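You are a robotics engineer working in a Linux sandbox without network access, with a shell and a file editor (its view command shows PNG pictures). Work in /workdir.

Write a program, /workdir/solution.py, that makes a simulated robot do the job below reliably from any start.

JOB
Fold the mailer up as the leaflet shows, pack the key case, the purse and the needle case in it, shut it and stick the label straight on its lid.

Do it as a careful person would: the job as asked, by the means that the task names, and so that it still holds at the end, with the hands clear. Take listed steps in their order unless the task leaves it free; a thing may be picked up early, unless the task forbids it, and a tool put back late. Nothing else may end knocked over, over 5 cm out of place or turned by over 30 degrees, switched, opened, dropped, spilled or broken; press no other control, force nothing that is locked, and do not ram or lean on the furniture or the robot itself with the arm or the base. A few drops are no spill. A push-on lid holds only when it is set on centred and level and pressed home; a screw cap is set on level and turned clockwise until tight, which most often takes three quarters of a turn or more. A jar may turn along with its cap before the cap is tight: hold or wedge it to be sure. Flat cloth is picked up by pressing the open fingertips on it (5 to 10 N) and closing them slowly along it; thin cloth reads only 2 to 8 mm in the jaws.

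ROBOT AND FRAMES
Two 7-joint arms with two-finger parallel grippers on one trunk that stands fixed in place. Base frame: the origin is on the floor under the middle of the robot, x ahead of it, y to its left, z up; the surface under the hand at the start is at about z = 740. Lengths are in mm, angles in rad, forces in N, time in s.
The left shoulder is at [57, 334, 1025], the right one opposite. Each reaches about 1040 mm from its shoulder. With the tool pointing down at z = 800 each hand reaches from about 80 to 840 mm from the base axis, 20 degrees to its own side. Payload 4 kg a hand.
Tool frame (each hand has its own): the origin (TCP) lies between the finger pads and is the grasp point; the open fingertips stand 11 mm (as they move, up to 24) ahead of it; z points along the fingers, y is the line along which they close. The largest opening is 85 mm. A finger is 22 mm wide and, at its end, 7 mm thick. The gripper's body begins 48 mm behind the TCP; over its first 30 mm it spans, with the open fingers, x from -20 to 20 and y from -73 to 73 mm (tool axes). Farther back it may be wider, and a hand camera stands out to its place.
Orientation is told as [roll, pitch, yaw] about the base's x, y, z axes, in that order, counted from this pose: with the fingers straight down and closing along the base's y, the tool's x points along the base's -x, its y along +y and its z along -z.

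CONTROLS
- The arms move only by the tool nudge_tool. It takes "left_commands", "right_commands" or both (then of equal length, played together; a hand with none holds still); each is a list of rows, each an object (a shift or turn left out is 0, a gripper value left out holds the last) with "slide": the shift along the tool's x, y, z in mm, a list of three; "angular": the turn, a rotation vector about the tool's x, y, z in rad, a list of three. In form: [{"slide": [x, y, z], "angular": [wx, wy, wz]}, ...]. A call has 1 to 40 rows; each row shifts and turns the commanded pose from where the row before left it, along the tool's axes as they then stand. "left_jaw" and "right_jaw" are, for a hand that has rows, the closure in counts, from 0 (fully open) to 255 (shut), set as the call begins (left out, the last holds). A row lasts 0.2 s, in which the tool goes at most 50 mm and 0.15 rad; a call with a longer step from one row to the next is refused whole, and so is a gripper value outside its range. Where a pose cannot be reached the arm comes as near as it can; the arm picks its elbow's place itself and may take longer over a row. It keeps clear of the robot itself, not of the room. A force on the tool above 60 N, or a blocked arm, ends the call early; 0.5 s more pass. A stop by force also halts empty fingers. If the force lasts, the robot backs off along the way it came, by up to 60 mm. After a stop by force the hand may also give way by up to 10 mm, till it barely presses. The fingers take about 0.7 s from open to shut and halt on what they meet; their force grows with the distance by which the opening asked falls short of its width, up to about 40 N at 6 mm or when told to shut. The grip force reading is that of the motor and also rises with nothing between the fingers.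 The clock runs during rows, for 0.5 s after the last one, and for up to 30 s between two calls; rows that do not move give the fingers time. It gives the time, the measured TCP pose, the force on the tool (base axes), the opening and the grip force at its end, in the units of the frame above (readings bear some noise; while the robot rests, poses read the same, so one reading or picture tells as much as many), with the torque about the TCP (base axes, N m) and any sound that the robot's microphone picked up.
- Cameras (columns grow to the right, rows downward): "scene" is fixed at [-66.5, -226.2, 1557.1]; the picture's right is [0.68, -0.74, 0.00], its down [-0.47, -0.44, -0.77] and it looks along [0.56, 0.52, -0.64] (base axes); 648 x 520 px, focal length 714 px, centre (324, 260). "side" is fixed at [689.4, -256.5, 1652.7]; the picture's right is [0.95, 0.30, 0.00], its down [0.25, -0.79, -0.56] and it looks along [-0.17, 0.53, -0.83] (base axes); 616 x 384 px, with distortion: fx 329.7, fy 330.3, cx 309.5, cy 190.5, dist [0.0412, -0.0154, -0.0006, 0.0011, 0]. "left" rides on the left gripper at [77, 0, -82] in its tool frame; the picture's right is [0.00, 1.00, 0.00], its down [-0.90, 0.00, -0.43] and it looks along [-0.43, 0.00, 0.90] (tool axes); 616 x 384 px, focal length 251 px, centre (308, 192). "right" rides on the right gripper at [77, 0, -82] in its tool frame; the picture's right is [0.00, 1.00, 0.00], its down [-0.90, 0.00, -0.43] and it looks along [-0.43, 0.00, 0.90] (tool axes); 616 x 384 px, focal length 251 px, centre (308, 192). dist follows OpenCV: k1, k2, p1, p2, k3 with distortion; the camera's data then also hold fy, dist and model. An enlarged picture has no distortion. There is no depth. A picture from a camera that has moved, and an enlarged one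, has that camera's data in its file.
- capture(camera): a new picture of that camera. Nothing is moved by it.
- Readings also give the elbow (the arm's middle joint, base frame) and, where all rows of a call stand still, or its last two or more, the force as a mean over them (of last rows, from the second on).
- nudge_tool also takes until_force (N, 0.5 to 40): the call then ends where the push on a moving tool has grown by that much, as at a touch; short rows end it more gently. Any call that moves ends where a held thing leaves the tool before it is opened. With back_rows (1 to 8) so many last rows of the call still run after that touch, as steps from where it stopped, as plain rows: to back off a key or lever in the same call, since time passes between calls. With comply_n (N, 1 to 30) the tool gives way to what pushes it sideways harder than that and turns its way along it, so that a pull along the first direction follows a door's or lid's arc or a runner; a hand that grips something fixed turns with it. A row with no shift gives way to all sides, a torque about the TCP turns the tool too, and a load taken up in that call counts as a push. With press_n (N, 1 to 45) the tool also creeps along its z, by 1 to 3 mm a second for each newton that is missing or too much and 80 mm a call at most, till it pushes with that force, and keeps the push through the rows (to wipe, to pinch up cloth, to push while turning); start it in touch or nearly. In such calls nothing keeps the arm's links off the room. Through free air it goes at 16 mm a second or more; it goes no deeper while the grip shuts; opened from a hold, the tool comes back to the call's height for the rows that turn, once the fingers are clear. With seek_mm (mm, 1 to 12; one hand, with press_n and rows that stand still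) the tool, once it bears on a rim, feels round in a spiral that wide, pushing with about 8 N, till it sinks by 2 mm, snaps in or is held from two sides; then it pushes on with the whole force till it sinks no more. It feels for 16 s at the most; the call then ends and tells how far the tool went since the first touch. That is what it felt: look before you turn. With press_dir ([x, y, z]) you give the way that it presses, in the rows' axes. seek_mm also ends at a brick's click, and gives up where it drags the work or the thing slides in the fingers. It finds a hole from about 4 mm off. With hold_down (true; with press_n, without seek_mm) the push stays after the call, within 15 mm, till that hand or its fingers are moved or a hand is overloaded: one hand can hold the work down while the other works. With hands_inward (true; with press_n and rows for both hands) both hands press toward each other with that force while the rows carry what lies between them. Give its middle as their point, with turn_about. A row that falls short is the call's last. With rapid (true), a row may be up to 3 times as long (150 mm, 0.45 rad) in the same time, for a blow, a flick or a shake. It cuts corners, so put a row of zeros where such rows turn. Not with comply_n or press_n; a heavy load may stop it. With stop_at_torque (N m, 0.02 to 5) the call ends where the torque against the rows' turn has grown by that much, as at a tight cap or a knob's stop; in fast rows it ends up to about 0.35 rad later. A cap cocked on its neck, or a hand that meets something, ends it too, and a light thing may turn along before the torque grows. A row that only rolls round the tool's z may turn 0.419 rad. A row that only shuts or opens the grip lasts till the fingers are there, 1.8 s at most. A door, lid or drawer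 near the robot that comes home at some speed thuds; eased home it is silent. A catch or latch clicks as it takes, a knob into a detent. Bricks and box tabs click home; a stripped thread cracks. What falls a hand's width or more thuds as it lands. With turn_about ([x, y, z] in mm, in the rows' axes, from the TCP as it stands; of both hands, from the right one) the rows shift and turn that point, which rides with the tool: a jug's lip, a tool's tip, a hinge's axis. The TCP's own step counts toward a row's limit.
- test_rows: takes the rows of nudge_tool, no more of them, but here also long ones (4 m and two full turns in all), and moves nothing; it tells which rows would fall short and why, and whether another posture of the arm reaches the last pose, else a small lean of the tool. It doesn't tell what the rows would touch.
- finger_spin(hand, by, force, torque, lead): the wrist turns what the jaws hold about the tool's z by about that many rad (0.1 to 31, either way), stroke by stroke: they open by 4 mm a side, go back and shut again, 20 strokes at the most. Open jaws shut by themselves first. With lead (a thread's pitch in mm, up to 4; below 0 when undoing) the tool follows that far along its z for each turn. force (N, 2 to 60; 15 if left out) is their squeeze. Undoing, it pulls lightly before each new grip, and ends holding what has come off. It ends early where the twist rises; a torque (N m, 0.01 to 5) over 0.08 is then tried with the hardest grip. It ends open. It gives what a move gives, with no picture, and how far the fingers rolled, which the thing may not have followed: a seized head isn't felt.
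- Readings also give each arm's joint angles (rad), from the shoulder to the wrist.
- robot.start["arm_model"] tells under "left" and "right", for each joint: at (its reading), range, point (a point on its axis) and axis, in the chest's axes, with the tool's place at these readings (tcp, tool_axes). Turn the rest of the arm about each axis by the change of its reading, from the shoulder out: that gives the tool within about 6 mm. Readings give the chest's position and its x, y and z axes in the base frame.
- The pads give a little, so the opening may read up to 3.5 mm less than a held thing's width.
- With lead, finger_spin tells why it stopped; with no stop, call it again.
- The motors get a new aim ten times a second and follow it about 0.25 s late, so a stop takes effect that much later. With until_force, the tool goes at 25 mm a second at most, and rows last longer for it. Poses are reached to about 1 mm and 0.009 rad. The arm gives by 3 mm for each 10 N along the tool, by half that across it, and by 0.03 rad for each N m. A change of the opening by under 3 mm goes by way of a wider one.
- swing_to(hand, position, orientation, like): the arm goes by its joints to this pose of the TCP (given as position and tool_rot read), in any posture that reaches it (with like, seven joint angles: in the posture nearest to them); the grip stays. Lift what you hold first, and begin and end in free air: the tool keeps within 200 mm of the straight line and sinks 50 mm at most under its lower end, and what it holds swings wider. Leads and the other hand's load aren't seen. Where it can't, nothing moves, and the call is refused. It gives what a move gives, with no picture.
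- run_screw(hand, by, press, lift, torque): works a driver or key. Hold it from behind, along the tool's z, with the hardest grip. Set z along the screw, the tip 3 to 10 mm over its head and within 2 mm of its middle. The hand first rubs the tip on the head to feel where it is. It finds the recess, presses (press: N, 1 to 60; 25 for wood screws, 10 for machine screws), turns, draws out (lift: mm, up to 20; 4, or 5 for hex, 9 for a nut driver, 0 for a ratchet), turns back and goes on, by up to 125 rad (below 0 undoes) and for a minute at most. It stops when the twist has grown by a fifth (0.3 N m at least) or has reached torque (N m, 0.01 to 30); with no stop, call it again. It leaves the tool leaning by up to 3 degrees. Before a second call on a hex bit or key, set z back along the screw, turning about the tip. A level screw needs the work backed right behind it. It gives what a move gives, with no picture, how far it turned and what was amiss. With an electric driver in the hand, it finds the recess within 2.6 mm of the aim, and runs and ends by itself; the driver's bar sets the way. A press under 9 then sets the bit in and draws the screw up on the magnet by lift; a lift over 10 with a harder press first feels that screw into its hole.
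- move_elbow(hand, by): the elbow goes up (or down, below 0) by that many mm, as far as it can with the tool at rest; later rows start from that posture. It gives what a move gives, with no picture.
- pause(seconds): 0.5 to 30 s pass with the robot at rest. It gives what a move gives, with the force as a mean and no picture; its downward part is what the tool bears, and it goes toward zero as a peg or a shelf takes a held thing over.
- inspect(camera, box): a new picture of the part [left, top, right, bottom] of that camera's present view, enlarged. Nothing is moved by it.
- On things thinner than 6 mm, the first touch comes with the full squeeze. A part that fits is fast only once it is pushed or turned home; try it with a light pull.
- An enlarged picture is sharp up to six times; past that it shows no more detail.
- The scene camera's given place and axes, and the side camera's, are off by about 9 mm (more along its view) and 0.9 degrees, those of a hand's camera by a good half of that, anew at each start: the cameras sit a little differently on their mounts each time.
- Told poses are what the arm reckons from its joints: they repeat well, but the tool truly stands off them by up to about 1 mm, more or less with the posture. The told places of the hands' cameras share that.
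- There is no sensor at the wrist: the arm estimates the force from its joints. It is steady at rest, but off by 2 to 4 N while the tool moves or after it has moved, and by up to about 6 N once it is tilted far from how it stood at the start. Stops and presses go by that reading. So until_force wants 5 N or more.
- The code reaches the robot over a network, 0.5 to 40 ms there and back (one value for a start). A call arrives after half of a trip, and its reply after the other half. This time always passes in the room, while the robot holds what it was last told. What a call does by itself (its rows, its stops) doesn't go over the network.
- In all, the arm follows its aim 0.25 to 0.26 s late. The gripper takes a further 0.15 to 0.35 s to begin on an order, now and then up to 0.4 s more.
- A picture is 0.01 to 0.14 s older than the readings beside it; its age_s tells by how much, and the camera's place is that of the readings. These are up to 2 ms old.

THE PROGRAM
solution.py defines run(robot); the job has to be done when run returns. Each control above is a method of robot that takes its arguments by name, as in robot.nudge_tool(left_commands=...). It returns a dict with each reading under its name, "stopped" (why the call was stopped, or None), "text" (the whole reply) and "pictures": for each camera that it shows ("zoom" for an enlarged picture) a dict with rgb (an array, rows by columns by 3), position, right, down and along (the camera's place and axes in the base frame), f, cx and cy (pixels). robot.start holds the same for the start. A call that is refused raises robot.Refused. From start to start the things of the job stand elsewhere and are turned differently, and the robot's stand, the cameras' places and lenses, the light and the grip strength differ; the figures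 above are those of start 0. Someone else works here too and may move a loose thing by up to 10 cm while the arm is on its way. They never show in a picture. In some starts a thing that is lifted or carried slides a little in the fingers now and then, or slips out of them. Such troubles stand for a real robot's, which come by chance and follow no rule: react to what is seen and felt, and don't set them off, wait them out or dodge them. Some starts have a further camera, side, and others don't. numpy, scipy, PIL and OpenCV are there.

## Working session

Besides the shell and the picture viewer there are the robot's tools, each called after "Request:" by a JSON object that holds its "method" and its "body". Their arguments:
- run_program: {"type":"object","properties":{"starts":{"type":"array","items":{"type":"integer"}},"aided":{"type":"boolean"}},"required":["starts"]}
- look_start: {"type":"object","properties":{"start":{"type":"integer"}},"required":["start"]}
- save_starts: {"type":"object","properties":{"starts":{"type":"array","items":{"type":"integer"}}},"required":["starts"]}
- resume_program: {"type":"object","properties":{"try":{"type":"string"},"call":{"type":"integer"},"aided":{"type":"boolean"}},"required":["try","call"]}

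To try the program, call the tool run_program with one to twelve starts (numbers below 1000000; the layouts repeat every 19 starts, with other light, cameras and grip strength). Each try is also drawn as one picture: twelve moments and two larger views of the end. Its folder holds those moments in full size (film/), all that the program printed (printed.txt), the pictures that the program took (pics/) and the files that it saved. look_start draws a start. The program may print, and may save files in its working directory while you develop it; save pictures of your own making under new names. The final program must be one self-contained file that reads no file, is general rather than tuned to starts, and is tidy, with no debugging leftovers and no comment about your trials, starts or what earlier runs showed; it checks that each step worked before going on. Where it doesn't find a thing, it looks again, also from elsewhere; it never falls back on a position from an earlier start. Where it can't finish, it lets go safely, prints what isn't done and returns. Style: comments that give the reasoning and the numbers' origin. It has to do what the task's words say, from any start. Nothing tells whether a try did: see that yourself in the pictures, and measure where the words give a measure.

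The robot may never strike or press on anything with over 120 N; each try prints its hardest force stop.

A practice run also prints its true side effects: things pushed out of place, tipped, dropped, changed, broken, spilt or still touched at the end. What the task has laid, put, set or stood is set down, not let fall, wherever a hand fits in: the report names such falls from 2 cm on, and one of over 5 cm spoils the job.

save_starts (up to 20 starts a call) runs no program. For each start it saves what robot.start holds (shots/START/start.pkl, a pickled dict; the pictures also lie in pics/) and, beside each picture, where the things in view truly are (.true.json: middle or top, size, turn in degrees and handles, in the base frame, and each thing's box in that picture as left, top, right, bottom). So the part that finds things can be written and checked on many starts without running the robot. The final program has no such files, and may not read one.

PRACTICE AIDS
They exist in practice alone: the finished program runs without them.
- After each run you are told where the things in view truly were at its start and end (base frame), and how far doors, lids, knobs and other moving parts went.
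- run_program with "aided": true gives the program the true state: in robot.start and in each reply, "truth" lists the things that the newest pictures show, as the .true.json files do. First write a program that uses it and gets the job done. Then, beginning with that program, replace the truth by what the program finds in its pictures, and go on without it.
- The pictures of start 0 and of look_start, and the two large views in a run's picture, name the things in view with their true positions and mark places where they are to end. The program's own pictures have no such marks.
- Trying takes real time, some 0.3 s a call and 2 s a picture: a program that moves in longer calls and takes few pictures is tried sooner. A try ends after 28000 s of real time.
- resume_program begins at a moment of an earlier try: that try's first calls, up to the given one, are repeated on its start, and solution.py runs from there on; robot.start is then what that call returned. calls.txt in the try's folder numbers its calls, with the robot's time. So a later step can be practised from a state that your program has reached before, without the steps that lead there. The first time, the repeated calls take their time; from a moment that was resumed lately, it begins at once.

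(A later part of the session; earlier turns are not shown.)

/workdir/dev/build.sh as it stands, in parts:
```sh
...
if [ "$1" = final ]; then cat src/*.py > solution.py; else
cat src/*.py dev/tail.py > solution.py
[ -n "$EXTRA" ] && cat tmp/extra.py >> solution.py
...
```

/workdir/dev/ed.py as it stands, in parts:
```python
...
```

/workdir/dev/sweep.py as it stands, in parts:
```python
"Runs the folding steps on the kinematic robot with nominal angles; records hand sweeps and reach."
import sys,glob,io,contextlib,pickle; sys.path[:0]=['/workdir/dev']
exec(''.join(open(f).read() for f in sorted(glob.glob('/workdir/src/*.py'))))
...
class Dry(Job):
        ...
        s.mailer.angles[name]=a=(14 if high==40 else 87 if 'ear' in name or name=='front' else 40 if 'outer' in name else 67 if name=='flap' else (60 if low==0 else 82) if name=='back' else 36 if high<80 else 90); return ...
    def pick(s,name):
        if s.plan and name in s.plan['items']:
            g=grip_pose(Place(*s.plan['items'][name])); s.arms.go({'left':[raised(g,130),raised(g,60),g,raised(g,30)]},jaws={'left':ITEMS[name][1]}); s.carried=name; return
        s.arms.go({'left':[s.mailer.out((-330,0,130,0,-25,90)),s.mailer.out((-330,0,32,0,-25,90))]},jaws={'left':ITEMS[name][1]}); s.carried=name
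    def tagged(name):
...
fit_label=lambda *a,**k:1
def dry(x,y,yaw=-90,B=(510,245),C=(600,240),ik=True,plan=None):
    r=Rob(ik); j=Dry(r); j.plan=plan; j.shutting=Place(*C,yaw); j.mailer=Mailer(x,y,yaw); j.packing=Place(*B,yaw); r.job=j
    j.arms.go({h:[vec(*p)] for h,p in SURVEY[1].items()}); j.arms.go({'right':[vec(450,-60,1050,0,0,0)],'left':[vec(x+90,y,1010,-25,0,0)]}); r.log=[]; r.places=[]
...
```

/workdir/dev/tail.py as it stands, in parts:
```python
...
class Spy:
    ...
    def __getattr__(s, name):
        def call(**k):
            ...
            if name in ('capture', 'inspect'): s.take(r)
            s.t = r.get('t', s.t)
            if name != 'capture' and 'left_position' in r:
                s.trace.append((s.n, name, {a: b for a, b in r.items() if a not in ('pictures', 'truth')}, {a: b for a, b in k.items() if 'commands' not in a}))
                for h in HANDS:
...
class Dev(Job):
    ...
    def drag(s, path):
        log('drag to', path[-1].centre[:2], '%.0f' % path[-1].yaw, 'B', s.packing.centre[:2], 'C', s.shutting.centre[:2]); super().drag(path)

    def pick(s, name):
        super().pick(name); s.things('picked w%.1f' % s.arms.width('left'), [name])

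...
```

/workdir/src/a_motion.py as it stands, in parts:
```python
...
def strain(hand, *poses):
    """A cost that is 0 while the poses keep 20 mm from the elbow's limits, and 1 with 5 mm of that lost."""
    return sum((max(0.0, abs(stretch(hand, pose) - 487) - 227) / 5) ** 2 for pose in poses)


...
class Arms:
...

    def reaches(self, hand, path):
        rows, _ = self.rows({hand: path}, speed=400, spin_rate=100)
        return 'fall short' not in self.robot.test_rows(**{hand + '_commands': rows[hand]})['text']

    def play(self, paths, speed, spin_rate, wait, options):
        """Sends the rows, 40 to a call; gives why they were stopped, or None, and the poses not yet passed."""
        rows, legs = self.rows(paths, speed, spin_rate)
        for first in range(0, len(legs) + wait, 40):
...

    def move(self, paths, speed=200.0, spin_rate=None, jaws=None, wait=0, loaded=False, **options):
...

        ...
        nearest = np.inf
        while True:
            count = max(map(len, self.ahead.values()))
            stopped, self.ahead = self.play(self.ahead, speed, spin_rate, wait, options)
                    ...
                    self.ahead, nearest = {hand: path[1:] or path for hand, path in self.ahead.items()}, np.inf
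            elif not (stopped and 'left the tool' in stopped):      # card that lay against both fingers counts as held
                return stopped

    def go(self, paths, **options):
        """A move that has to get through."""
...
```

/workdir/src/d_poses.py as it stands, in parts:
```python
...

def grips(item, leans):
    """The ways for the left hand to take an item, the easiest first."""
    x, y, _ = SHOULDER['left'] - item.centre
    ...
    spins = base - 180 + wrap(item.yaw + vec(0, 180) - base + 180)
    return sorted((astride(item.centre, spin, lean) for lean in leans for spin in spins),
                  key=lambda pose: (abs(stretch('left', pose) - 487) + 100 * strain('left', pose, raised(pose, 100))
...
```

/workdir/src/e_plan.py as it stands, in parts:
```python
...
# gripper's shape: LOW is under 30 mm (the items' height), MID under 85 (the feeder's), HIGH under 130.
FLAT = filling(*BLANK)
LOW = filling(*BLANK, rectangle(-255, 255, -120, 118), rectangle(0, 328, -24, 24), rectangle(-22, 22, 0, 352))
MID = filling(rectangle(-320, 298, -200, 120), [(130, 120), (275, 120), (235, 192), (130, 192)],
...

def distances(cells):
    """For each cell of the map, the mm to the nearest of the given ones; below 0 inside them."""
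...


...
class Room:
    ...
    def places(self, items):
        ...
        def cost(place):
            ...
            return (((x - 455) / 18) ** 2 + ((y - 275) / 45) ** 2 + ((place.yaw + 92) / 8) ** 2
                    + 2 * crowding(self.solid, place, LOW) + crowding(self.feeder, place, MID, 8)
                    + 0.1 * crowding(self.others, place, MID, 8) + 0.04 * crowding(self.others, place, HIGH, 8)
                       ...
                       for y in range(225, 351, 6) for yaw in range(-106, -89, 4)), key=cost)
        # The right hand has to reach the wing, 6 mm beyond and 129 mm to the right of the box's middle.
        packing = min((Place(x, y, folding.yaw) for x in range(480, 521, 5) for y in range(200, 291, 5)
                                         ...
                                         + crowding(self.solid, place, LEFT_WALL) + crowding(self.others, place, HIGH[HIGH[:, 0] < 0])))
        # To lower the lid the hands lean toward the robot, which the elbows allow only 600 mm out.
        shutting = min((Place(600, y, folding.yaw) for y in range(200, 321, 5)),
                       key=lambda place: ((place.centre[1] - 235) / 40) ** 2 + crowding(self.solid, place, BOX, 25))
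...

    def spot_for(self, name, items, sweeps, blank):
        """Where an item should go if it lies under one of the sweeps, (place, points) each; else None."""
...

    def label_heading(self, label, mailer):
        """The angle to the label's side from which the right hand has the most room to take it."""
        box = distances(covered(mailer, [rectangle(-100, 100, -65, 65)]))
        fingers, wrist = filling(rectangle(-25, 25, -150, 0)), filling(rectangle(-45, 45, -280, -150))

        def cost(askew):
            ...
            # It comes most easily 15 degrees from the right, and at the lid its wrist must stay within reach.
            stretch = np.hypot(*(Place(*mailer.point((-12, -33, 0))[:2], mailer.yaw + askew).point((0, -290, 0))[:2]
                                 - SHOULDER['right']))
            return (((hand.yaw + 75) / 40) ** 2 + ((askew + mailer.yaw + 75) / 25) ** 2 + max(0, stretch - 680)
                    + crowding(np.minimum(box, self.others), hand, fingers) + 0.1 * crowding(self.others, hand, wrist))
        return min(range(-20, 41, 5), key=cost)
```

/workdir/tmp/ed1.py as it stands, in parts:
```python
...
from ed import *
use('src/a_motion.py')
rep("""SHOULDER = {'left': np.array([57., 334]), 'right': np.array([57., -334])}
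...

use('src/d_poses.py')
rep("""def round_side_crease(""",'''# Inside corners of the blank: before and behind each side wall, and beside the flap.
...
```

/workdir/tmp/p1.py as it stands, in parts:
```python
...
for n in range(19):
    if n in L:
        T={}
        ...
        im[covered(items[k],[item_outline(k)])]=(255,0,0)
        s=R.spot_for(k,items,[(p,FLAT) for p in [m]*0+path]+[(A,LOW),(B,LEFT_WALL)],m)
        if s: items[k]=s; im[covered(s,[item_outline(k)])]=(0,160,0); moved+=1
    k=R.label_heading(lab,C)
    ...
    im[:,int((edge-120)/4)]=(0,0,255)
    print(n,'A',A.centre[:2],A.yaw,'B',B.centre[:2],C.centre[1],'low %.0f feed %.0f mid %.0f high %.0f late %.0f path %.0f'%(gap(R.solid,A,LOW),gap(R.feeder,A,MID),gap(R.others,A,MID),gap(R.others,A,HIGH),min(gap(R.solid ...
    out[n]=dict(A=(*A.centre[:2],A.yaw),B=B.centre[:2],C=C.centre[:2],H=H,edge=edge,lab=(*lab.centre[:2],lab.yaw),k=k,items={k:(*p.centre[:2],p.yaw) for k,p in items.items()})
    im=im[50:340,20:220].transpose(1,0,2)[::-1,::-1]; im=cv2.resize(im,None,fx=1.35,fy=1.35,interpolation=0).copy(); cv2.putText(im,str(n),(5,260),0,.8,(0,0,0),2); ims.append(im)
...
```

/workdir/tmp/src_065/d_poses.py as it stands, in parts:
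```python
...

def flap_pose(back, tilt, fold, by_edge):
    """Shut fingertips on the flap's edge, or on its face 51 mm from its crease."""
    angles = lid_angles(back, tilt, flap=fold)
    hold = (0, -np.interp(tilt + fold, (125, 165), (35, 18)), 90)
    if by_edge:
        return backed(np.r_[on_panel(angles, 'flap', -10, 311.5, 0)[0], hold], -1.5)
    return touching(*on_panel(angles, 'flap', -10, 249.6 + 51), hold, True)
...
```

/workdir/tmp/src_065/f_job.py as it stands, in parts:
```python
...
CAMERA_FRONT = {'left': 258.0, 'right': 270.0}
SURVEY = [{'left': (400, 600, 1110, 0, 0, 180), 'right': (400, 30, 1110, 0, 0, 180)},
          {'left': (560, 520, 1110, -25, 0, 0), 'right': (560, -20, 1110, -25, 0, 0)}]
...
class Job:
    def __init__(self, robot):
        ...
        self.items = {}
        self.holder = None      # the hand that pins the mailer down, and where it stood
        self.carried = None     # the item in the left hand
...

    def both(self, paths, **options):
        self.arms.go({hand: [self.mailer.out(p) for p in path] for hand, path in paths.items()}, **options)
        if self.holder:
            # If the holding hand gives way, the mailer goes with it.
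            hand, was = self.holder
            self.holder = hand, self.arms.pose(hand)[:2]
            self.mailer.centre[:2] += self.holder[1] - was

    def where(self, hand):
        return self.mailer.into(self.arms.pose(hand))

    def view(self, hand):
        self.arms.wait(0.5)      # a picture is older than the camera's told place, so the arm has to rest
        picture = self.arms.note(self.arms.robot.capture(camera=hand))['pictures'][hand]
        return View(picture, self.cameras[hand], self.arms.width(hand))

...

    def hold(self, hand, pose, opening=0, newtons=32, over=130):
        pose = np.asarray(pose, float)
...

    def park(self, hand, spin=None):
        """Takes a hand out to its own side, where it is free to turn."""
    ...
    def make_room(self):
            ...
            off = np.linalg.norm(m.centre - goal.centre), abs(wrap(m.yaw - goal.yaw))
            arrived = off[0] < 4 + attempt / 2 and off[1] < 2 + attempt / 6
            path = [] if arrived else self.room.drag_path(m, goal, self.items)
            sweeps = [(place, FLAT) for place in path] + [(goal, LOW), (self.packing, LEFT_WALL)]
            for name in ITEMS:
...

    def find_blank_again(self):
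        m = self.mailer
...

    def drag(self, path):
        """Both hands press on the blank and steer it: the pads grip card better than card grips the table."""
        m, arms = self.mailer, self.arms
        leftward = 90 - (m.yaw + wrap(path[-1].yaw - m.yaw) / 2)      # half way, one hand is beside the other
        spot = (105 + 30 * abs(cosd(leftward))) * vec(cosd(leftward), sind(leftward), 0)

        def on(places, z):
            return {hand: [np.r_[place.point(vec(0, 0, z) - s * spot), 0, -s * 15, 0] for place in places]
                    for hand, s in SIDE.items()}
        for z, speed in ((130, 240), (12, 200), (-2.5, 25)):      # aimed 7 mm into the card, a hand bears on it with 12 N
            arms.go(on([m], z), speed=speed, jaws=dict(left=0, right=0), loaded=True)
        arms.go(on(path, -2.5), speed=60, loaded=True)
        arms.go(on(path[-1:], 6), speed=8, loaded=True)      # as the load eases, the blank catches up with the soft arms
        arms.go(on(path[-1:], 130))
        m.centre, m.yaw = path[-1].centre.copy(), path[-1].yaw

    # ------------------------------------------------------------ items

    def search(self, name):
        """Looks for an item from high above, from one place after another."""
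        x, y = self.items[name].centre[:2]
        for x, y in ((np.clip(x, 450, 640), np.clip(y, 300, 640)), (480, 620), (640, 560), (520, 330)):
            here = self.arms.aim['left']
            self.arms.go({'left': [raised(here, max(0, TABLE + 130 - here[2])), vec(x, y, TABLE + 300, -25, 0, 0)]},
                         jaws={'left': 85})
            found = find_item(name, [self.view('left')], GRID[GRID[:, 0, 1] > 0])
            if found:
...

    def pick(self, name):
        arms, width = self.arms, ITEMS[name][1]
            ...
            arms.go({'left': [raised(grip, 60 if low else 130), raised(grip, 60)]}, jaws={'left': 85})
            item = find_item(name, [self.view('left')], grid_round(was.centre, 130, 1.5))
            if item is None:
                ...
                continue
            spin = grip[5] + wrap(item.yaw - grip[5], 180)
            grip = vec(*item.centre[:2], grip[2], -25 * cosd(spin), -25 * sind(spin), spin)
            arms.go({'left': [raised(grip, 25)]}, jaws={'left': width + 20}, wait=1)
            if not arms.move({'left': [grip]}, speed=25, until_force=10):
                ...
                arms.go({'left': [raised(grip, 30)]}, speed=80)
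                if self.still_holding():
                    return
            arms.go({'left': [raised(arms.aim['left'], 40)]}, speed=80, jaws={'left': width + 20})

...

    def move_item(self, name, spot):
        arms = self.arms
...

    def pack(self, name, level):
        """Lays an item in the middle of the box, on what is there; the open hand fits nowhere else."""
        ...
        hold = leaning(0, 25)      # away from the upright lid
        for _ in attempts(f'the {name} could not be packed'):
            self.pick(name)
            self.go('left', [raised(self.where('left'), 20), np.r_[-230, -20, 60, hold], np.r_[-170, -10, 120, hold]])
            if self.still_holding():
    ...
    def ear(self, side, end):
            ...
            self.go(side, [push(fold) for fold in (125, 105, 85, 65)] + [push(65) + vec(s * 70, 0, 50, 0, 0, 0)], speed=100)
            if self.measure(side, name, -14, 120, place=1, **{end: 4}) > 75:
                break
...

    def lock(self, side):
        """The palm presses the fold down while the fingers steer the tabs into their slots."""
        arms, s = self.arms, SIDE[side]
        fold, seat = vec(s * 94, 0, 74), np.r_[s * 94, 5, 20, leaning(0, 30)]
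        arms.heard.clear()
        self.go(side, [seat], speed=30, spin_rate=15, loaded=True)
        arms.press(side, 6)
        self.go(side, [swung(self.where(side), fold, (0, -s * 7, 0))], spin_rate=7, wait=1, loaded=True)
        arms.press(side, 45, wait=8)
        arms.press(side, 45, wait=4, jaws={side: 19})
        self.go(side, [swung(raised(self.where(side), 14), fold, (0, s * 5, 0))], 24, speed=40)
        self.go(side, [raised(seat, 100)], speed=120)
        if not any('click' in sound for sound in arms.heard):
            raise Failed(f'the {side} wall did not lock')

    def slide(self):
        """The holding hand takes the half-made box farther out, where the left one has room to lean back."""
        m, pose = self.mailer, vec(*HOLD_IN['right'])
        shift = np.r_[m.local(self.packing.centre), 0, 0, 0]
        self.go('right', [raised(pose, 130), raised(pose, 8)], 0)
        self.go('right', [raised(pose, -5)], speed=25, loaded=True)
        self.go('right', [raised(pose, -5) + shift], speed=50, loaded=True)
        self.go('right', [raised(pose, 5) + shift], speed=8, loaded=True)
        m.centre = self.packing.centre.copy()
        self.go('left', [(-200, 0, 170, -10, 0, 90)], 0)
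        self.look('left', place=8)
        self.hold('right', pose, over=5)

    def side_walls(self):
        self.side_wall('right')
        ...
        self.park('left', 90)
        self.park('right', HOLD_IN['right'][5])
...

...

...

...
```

```bash
cd /workdir && cat > tmp/ed2.py <<'E'
import sys; sys.path.insert(0,'/workdir/dev')
from ed import *
use('src/a_motion.py')
between("    def reaches(self, hand, path):","    def play(",'''    def reaches(self, hand, path):
        """Whether the arm gets to the end of the path."""
        rows = self.rows({hand: path}, speed=400, spin_rate=100)[0][hand]
        short = re.search(r'fall short: ([^(]*)', self.robot.test_rows(**{hand + '_commands': rows})['text'])
        return not short or str(len(rows)) not in re.findall(r'\\d+', short[1])

''')
rep("""        while True:
            count = max(""","""        for _ in range(40):
            count = max(""")
rep("""counts as held
                return stopped
""","""counts as held
                break
        return stopped
""")
use('src/d_poses.py')
rep("def grips(item, leans):\n    \"\"\"The ways for the left hand to take an item, the easiest first.\"\"\"","def grips(item, lean):\n    \"\"\"The two ways round for the left hand to take an item, the easier first.\"\"\"")
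rep("for lean in leans for spin in spins)","for spin in spins)")
rep('''def flap_pose(back, tilt, fold, by_edge):
    """Shut fingertips on the flap's edge, or on its face 51 mm from its crease."""''','''def flap_pose(back, tilt, fold, bite=None):
    """Shut fingertips on the flap's face 51 mm from its crease or, with a bite, so far into its edge."""''')
rep("(125, 165), (35, 18)), 90)\n    if by_edge:","(125, 165), (38, 18)), 90)\n    if bite:")
rep("hold], -1.5)","hold], -bite)")

use('src/e_plan.py')
rep("FLAT = filling(*BLANK)\n","FLAT = filling(*BLANK, rectangle(-215, 215, -90, 90))      # with the fingers that steer it\n")
between("    def spot_for(","    def label_heading(",'''    def swept(self, sweeps):
        """The map of distances from sweeps, (place, points) each."""
        swept = np.zeros(self.blocked.shape, bool)
        for place, points in sweeps:
            cells = np.int32((place.point(points)[:, :2] - GRID[0, 0]) / CELL + 0.5)
            swept[tuple(np.clip(cells[:, ::-1], 0, np.array(swept.shape) - 1).T)] = True
        return distances(swept)

    def spot_for(self, name, items, swept):
        """A near place for an item that is clear of the sweeps and from which it is easy to take."""
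        body = filling(item_outline(name))
        others = np.min([field for other, field in item_fields(items).items() if other != name], 0)
        # Beside it the open fingers need 25 mm, and the hand above them 70 from anything tall.
        return min((Place(x, y, 90) for x in np.arange(max(self.edge + 60, 380), 720, 15) for y in range(500, 780, 15)),
                   key=lambda spot: (np.sum((spot.centre - items[name].centre) ** 2) / 150 ** 2
                                     + crowding(swept, spot, body, 35) + crowding(others, spot, body, 40)
                                     + crowding(self.solid, spot, body, 70)
                                     + strain('left', *(raised(astride(spot.centre, 90, lean), 60) for lean in (0, 25)))))

''')
rep("- SHOULDER['right']))","- SHOULDER['right'][:2]))")
rep("stretch = np.hypot","wrist = np.hypot"); rep("fingers, wrist = filling","fingers, arm = filling"); rep("max(0, stretch - 680)","max(0, wrist - 675)"); rep("hand, wrist))","hand, arm))")

use('src/f_job.py')
rep("self.holder = None      # the hand that pins the mailer down, and where it stood","self.holder = None      # the hand that pins the mailer down, its opening and its force")
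between("    def both(self","    def where(self",'''    def both(self, paths, **options):
        arms, hand = self.arms, self.holder and self.holder[0]
        was = hand and arms.pose(hand)
        stopped = arms.move({hand: [self.mailer.out(p) for p in path] for hand, path in paths.items()}, **options)
        if stopped and f'({hand} hand)' in stopped:
            # An overload ends the holding hand's push: it takes hold again and the other one goes on.
            ahead = arms.ahead
            self.pin(*self.holder)
            stopped = arms.move(ahead, **options)
        if stopped:
            raise Failed('a move was stopped: ' + stopped[:90])
        if hand:      # if the holding hand gives way, the mailer goes with it
            self.mailer.centre[:2] += (arms.pose(hand) - was)[:2]

''')
between("    def hold(self","    def park(self",'''    def pin(self, hand, opening, newtons):
        self.arms.aim[hand] = self.arms.pose(hand)
        self.arms.press(hand, newtons, hold_down=True, jaws={hand: opening})
        self.holder = hand, opening, newtons

    def hold(self, hand, pose, opening=0, newtons=32, over=130):
        self.go(hand, [raised(vec(*pose), over), raised(vec(*pose), 5)], opening)
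        self.pin(hand, opening, newtons)

    def let_go(self):
        """The holding hand leans away from the other one, so it leaves along its own axis."""
        hand, self.holder = self.holder[0], None
        self.arms.aim[hand] = self.arms.pose(hand)
        clear = raised(self.where(hand), 25)
        self.go(hand, [clear], speed=60, wait=1)
        self.go(hand, [raised(backed(clear, 50), max(0, 135 - backed(clear, 50)[2]))])

''')
between("            sweeps = [(place, FLAT)","    def find_blank_again",'''            swept = self.room.swept([(place, FLAT) for place in [m] * (not arrived) + path]
                                    + [(goal, LOW), (self.packing, LEFT_WALL)])
            in_the_way = [name for name, item in self.items.items() if gap(swept, item, filling(item_outline(name))) < 10]
            if in_the_way:
                self.move_item(in_the_way[0], swept)
            elif arrived:
                return
            else:
                self.drag(path)

''')
rep("arrived = off[0] < 4 + attempt / 2 and off[1] < 2 + attempt / 6","arrived = off[0] < 5 + attempt / 2 and off[1] < 2.5 + attempt / 6")
between("    def drag(self, path):","    # ------------------------------------------------------------ items",'''    def drag(self, path):
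        """Steers the blank with a fingertip in each of two inside corners, as far as one pair of them serves."""
        m, arms = self.mailer, self.arms

        def serves(cage):
            for count, place in enumerate([m] + path):
                left, right = (place.out(in_corner(cage[hand], 0, 2, 50)) for hand in HANDS)
                # The hands have to stay more beside than behind each other, or the arms would meet.
                if strain('left', left) + strain('right', right) > 1 or unit(left[:2] - right[:2])[1] < 0.6:
                    return count - 1
            return len(path)
        cage = max(CAGES, key=serves)
        path = path[:max(1, serves(cage))]
        spin = -90 * round((m.yaw + path[-1].yaw) / 180)      # the cameras point about forward

        def on(places, play, z):
            return {hand: [place.out(in_corner(cage[hand], spin, play, z)) for place in places] for hand in HANDS}
        arms.go(on([m], 10, 100), speed=240, jaws=dict(left=0, right=0))
        arms.go(on([m], 10, 12))
        arms.go(on([m], 10, 0.7), speed=30, loaded=True)      # just off the table, beside the 3 mm board
        arms.go(on([m] + path, 1.2, 0.7), speed=70, loaded=True)
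        arms.go(on(path[-1:], 8, 2), speed=40, loaded=True)
        arms.go(on(path[-1:], 8, 100))
        m.centre, m.yaw = path[-1].centre.copy(), path[-1].yaw

''')
between("    def pick(self, name):","            item = find_item(name, [self.view('left')], grid_round",'''    def pick(self, name, leans):
        """Takes an item with the hand at the first of the leans that is in reach; gives that lean, or None."""
        arms, width = self.arms, ITEMS[name][1]
        for _ in attempts(f'the {name} could not be picked up', 7):
            was = self.items[name]
            rise = 60 if np.hypot(*(arms.aim['left'][:2] - was.centre[:2])) < 120 else 110
            lean, grip = next(((lean, grip) for lean in leans for grip in grips(was, lean)
                               if arms.reaches('left', [raised(grip, rise), grip])), (None, None))
            if lean is None:
                return None
            # The last look is from just above it, in case it has been moved meanwhile.
            arms.go({'left': [raised(grip, rise), raised(grip, 60)]}, jaws={'left': 85})
''')
rep("""            spin = grip[5] + wrap(item.yaw - grip[5], 180)
            grip = vec(*item.centre[:2], grip[2], -25 * cosd(spin), -25 * sind(spin), spin)
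""","""            grip = astride(item.centre, grip[5] + wrap(item.yaw - grip[5], 180), lean)
""")
rep("""                if self.still_holding():
                    return
""","""                if self.still_holding():
                    return lean
""")
between("    def move_item(self","    def pack(self",'''    def move_item(self, name, swept):
        """Lays an item down clear of the sweeps, turned as it will lie in the box."""
        arms, spot = self.arms, self.room.spot_for(name, self.items, swept)
        for _ in attempts(f'the {name} could not be moved out of the way'):
            lean = self.pick(name, (25, 0, -25))
            if lean is None:
                raise Failed(f'the {name} is out of reach')
            here, there = arms.aim['left'], astride(spot.centre, 90, lean)
            arms.go({'left': [raised(astride(pose, pose[5], lean), 40) for pose in np.linspace(here, there, 7)]}, speed=150)
            if self.still_holding():
                break
            self.search(name)
        arms.go({'left': [raised(there, 10)]}, speed=80)
        self.set_down(raised(there, -4))
        arms.go({'left': [raised(there, 110)]})
        self.items[name] = spot

''')
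rep("""packed'):
            self.pick(name)
""","""packed', 4):
            if self.pick(name, (25,)) is None:
                self.move_item(name, self.room.swept([(m, LEFT_WALL)]))
                continue
""")
rep("name, -14, 120, place=1, **{end: 4}) > 75","name, -14, 120, place=1, **{end: 4}) > 68")
between("    def lock(self, side):","    def side_walls(self):",'''    def lock(self, side):
        """The palm presses the fold down while the fingers, lightly shut on the wall, steer its tabs into their slots."""
        arms, seat = self.arms, np.r_[SIDE[side] * 94, 5, 20, leaning(0, 30)]
        arms.heard.clear()
        for _ in attempts(f'the {side} wall did not lock', 4):
            self.go(side, [seat], 12, speed=30, spin_rate=15, loaded=True)
            arms.press(side, 6)
            self.go(side, [self.where(side)], 6.5, wait=4, loaded=True)      # about 12 N on the 9.8 mm wall
            arms.press(side, 45, wait=8)
            arms.press(side, 45, wait=4, jaws={side: 19})
            if any('click' in sound for sound in arms.heard):
                break
            self.go(side, [raised(self.where(side), 30)], 14, speed=40)
        self.go(side, [raised(self.where(side), 14)], 24, speed=40)
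        self.go(side, [raised(seat, 100)], speed=120)

    def slide(self):
        """The right hand takes the half-made box by its locked wall to where the left one has room to lean back."""
        m, grip = self.mailer, np.r_[95, 5, 45, leaning(0, 30)]
        self.go('right', [raised(grip, 75), grip], 24, speed=120)
        self.go('right', [grip], 6.5, wait=3)
        m.centre, m.yaw = self.packing.centre.copy(), self.packing.yaw
        self.go('right', [grip], speed=80)
        self.go('right', [grip], 24, wait=3)
        self.go('right', [raised(grip, 75)], speed=120)

''')
rep("""        self.park('right', HOLD_IN['right'][5])
        self.slide()
""","""        self.slide()
        self.park('right', HOLD_IN['right'][5])
        self.go('left', [(-200, 0, 170, -10, 0, 90)], 0)
        self.look('left', place=6)
        self.hold('right', HOLD_IN['right'])
""")
rep("[p + vec(SIDE[hand] * 80, 0, 60, 0, 0, 0), raised(p, 50), p] for hand, p in grip.items()},","[p + vec(SIDE[hand] * 60, 0, 10, 0, 0, 0), p] for hand, p in grip.items()},")
rep("m.angles.update({'lid': 36.0, 'left wing'","m.angles.update({'lid': 36.0, 'flap': 9.5, 'left wing'")
rep("place=8, back=2, flap=4)","place=8, back=2)")
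between("    def shut(self):","        legs = [(22, 60)",'''    def crease_flap(self):
        """A push on the face of a straight flap only shuts the lid, so it is first driven by its edge."""
        m = self.mailer
        self.look('left', back=1, lid=3)
        for attempt in attempts('the flap would not fold'):
            back, flap = m.angles['back'], m.angles['flap']
            tilt = m.angles['lid'] + back - 90
            # The first bite makes lid and flap buckle at their crease; from then on the fingertips have hold.
            legs = [(np.interp(fold, (flap, flap + 36, 115), (tilt, 48, 52)), fold,
                     np.interp(fold, (flap, flap + 50), (5 + 2 * attempt, 1.5))) for fold in np.linspace(flap, 115, 12)]
            path = [flap_pose(back, tilt, fold, bite * (tilt + fold < 125)) for tilt, fold, bite in legs]
            self.go('left', [backed(path[0], 28) + vec(-120, 0, 10, 0, 0, 0), backed(path[0], 28)], 0)
            self.go('left', path[:1], speed=25, loaded=True)
            self.go('left', path[1:], speed=40, loaded=True)
            self.arms.wait(6)
            self.go('left', [flap_pose(back, 50, fold) for fold in (100, 85, 70, 55, 40)], speed=60, loaded=True)
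            self.go('left', [(-15, -70, 215, 0, -15, 90), FLAP_VIEW], SPAN)
            if self.measure('left', 'flap', 0, 100, lid=4) > 45:
                break

    def shut(self):
        m, arms = self.mailer, self.arms
        self.hold('right', (99.5, 0, 65, 25, 0, 0), 70, newtons=20, over=40)
        self.crease_flap()
        back = m.angles['back']
''')
rep("self.go('left', [raised(tuck_pose(back, *legs[0]), 40)])","self.go('left', [(-15, -20, 240, 0, 0, 180), raised(tuck_pose(back, *legs[0]), 40)])")
rep("[(-130, -50, 240, -15, -15, 90)], 85)","[FLAP_VIEW], 85)")
rep("SURVEY = [","FLAP_VIEW = (-130, -50, 240, -15, -15, 90)\nSURVEY = [")
E
python tmp/ed2.py && python - <<'E'
import sys; sys.path.insert(0,'/workdir/dev')
from ed import *
use('dev/tail.py')
rep("""    def pick(s, name):
        super().pick(name); s.things('picked w%.1f' % s.arms.width('left'), [name])""","""    def pick(s, name, leans):
        r = super().pick(name, leans); s.things('picked lean %s spin %.0f w%.1f' % (r, s.arms.aim['left'][5], s.arms.width('left')), [name]); return r""")
rep("            s.t = r.get('t', s.t)\n","            s.t = r.get('t', s.t)\n            if name == 'test_rows' and 'short' in r['text']: log('  #%d test of %d rows: %s' % (s.n, len(k['left_commands']), r['text'][:160]))\n")
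rep("'B', s.packing.centre[:2], 'C'","'B', s.packing.centre[:2], s.packing.yaw, 'C'")
use('dev/sweep.py')
rep("""    def pick(s,name):
        if s.plan and name in s.plan['items']:
            g=grip_pose(Place(*s.plan['items'][name])); s.arms.go({'left':[raised(g,130),raised(g,60),g,raised(g,30)]},jaws={'left':ITEMS[name][1]}); s.carried=name; return""","""    def pick(s,name,leans):
        if s.plan and name in s.plan['items']:
            g=grips(Place(*s.plan['items'][name]),25)[0]; s.arms.go({'left':[raised(g,110),raised(g,60),g,raised(g,30)]},jaws={'left':ITEMS[name][1]}); s.carried=name; return 25""")
rep("jaws={'left':ITEMS[name][1]}); s.carried=name\n","jaws={'left':ITEMS[name][1]}); s.carried=name; return 25\n")
rep("def dry(x,y,yaw=-90,B=(510,245),","def dry(x,y,yaw=-90,B=(510,235,-94),")
rep("j.shutting=Place(*C,yaw)","j.shutting=Place(*C,B[2])"); rep("Place(*B,yaw)","Place(*B)")
E
cat > dev/reach.py <<'E'
"stretch extremes per step for x,y,yaw[,B,C]"
import sys; sys.argv,args=sys.argv[:1],sys.argv[1:]
exec(open('/workdir/dev/sweep.py').read().split("if __name__")[0])
for a in args:
    r=dry(*eval(a),ik=False); S={}
    for (tag,hs),pl in zip(r.log,r.places):
        for h,(p,R,w) in hs.items():
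            pose=pose_from(p,R,90); S.setdefault((tag,h),[]).append((stretch(h,pose),Place(*pl).into(pose).round().astype(int).tolist()))
    print(a)
    for k,v in S.items():
        for e in (max(v),min(v)):
            if abs(e[0]-487)>215: print('  ',k,'%.0f'%e[0],e[1])
E
python dev/reach.py 455,275,-92 440,345,-104 465,230,-104 2>&1 | tail -70; python dev/tr.py runs/065_start10 0 999 | awk '{t=substr($2,2); if (t-p>20) print; p=t}' | cut -c1-250
```

```text
455,275,-92
   ('front_wall', 'left') 251 [-25, -151, 2, 0, 0, 90]
   ('raise_lid', 'left') 710 [0, 334, 53, 0, -5, 90]
   ('back_wall', 'left') 717 [30, 170, 40, 0, 26, 90]
   ('wings', 'left') 253 [-83, -42, 106, 0, -50, 96]
   ('wings', 'right') 703 [83, 25, 155, 0, 1, 84]
440,345,-104
   ('front_wall', 'left') 257 [-25, -151, 2, 0, 0, 90]
   ('wings', 'left') 253 [-83, -42, 106, 0, -50, 96]
   ('wings', 'right') 703 [83, 25, 155, 0, 1, 84]
465,230,-104
   ('front_wall', 'left') 271 [-25, -151, 2, 0, 0, 90]
   ('raise_lid', 'left') 728 [0, 334, 53, 0, -5, 90]
   ('back_wall', 'left') 734 [30, 170, 40, 0, 26, 90]
   ('ear_right_front', 'right') 262 [180, -105, 67, 48, 0, 270]
   ('true_wall_front', 'right') 269 [146, -94, 64, 52, -6, 270]
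   ('wings', 'left') 253 [-83, -42, 106, 0, -50, 96]
   ('wings', 'right') 703 [83, 25, 155, 0, 1, 84]
```

```bash
cd /workdir && cat > tmp/ed3.py <<'E'
import sys; sys.path.insert(0,'/workdir/dev')
from ed import *
use('src/a_motion.py')
rep("keep 20 mm from","keep 15 mm from"); rep("- 487) - 227)","- 487) - 232)")
use('src/e_plan.py')
rep("""def distances(cells):""","""# The left hand's poses that come nearest to its reach: at the front wall, the flap and the back wall.
FAR_AND_NEAR = [(-25, -143, 0, 0, 0, 90), (0, 337, 53, 0, -5, 90), (30, 176, 40, 0, 26, 90)]


def distances(cells):""")
rep("""                    + 2 * crowding(self.solid, place, LOW)""","""                    + strain('left', *map(place.out, FAR_AND_NEAR))
                    + 2 * crowding(self.solid, place, LOW)""")
between("        # The right hand has to reach the wing","        # To lower the lid",'''        wing = wing_pose('right', 84, -6, 96)
        packing = min((Place(x, y, yaw) for x in range(480, 521, 5) for y in range(200, 291, 5) for yaw in (-102, -98, -94, -90)),
                      key=lambda place: (np.sum((place.centre[:2] - (510, 235)) ** 2) / 30 ** 2 + ((place.yaw + 93) / 8) ** 2
                                         + strain('right', place.out(wing)) + crowding(self.solid, place, LEFT_WALL)
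                                         + crowding(self.others, place, HIGH[HIGH[:, 0] < 0])))
''')
rep("Place(600, y, folding.yaw)","Place(600, y, packing.yaw)")
use('tmp/p1.py')
rep("    if n in L:","    if n in L and n not in (3,12,14,16):")
rep("""        s=R.spot_for(k,items,[(p,FLAT) for p in [m]*0+path]+[(A,LOW),(B,LEFT_WALL)],m)
""","""        sw=R.swept([(p,FLAT) for p in [m]+path]+[(A,LOW),(B,LEFT_WALL)]); s=R.spot_for(k,items,sw) if gap(sw,items[k],filling(item_outline(k)))<10 else None
""")
rep("'B',B.centre[:2],C.centre[1]","'B',B.centre[:2],B.yaw,C.centre[1]"); rep("B=B.centre[:2]","B=(*B.centre[:2],B.yaw)")
E
python tmp/ed3.py; python tmp/p1.py | cut -c1-170
```

```text
0 A [447. 261.] -94.0 B [500. 230.] -94.0 235.0 low 14 feed 6 mid 22 high 6 late 42 path 14 moved 1 askew 0 1.0s
1 A [453. 279.] -94.0 B [500. 230.] -94.0 235.0 low 16 feed 49 mid 24 high 20 late 72 path 16 moved 2 askew 20 1.2s
2 A [453. 285.] -90.0 B [500. 230.] -94.0 235.0 low 43 feed 38 mid -9 high -25 late 53 path 22 moved 0 askew 15 0.9s
3 A [435. 321.] -106.0 B [480. 260.] -102.0 235.0 low 8 feed -18 mid 8 high 13 late 28 path 8 moved 3 askew 5 1.3s
4 A [453. 285.] -94.0 B [500. 230.] -94.0 235.0 low 79 feed 69 mid 44 high 24 late 94 path 8 moved 2 askew 30 1.5s
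5 A [441. 345.] -98.0 B [500. 230.] -94.0 235.0 low 38 feed -4 mid 74 high 83 late 37 path 8 moved 1 askew 25 1.1s
6 A [453. 303.] -90.0 B [500. 230.] -94.0 235.0 low 68 feed 99 mid 12 high -8 late 141 path 70 moved 2 askew -5 1.1s
7 A [447. 333.] -98.0 B [500. 230.] -94.0 235.0 low 23 feed 4 mid 40 high 20 late 36 path 17 moved 1 askew 0 2.0s
8 A [447. 309.] -98.0 B [500. 230.] -94.0 255.0 low 22 feed 6 mid 21 high 4 late 28 path 22 moved 2 askew 10 1.1s
9 A [453. 261.] -90.0 B [500. 230.] -94.0 235.0 low 48 feed 47 mid 20 high 4 late 117 path 14 moved 1 askew 10 1.3s
10 A [453. 273.] -94.0 B [500. 230.] -94.0 235.0 low 20 feed 17 mid 28 high 20 late 67 path 9 moved 1 askew 25 1.2s
11 A [447. 297.] -98.0 B [500. 230.] -94.0 235.0 low 36 feed 4 mid 56 high 36 late 56 path 34 moved 2 askew 25 1.1s
12 A [453. 303.] -90.0 B [500. 230.] -94.0 235.0 low 26 feed 4 mid 12 high -8 late 54 path 22 moved 1 askew 5 1.2s
13 A [453. 285.] -94.0 B [500. 230.] -94.0 235.0 low 48 feed 120 mid 43 high 28 late 118 path 20 moved 2 askew 25 1.4s
14 A [453. 333.] -98.0 B [500. 230.] -94.0 235.0 low 21 feed 8 mid 62 high 72 late 76 path 4 moved 3 askew 40 1.3s
15 A [459. 309.] -94.0 B [500. 230.] -94.0 235.0 low 98 feed 90 mid 66 high 48 late 94 path 24 moved 2 askew 20 0.9s
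16 A [463. 309.] -98.0 B [500. 230.] -94.0 235.0 low 103 feed 105 mid 79 high 44 late 97 path 24 moved 2 askew 20 0.8s
17 A [435. 345.] -106.0 B [485. 245.] -94.0 295.0 low 9 feed -11 mid 16 high -17 late 13 path 9 moved 0 askew 5 1.1s
18 A [447. 339.] -98.0 B [500. 230.] -94.0 245.0 low 17 feed 4 mid 25 high 24 late 23 path 16 moved 1 askew -5 1.0s
```

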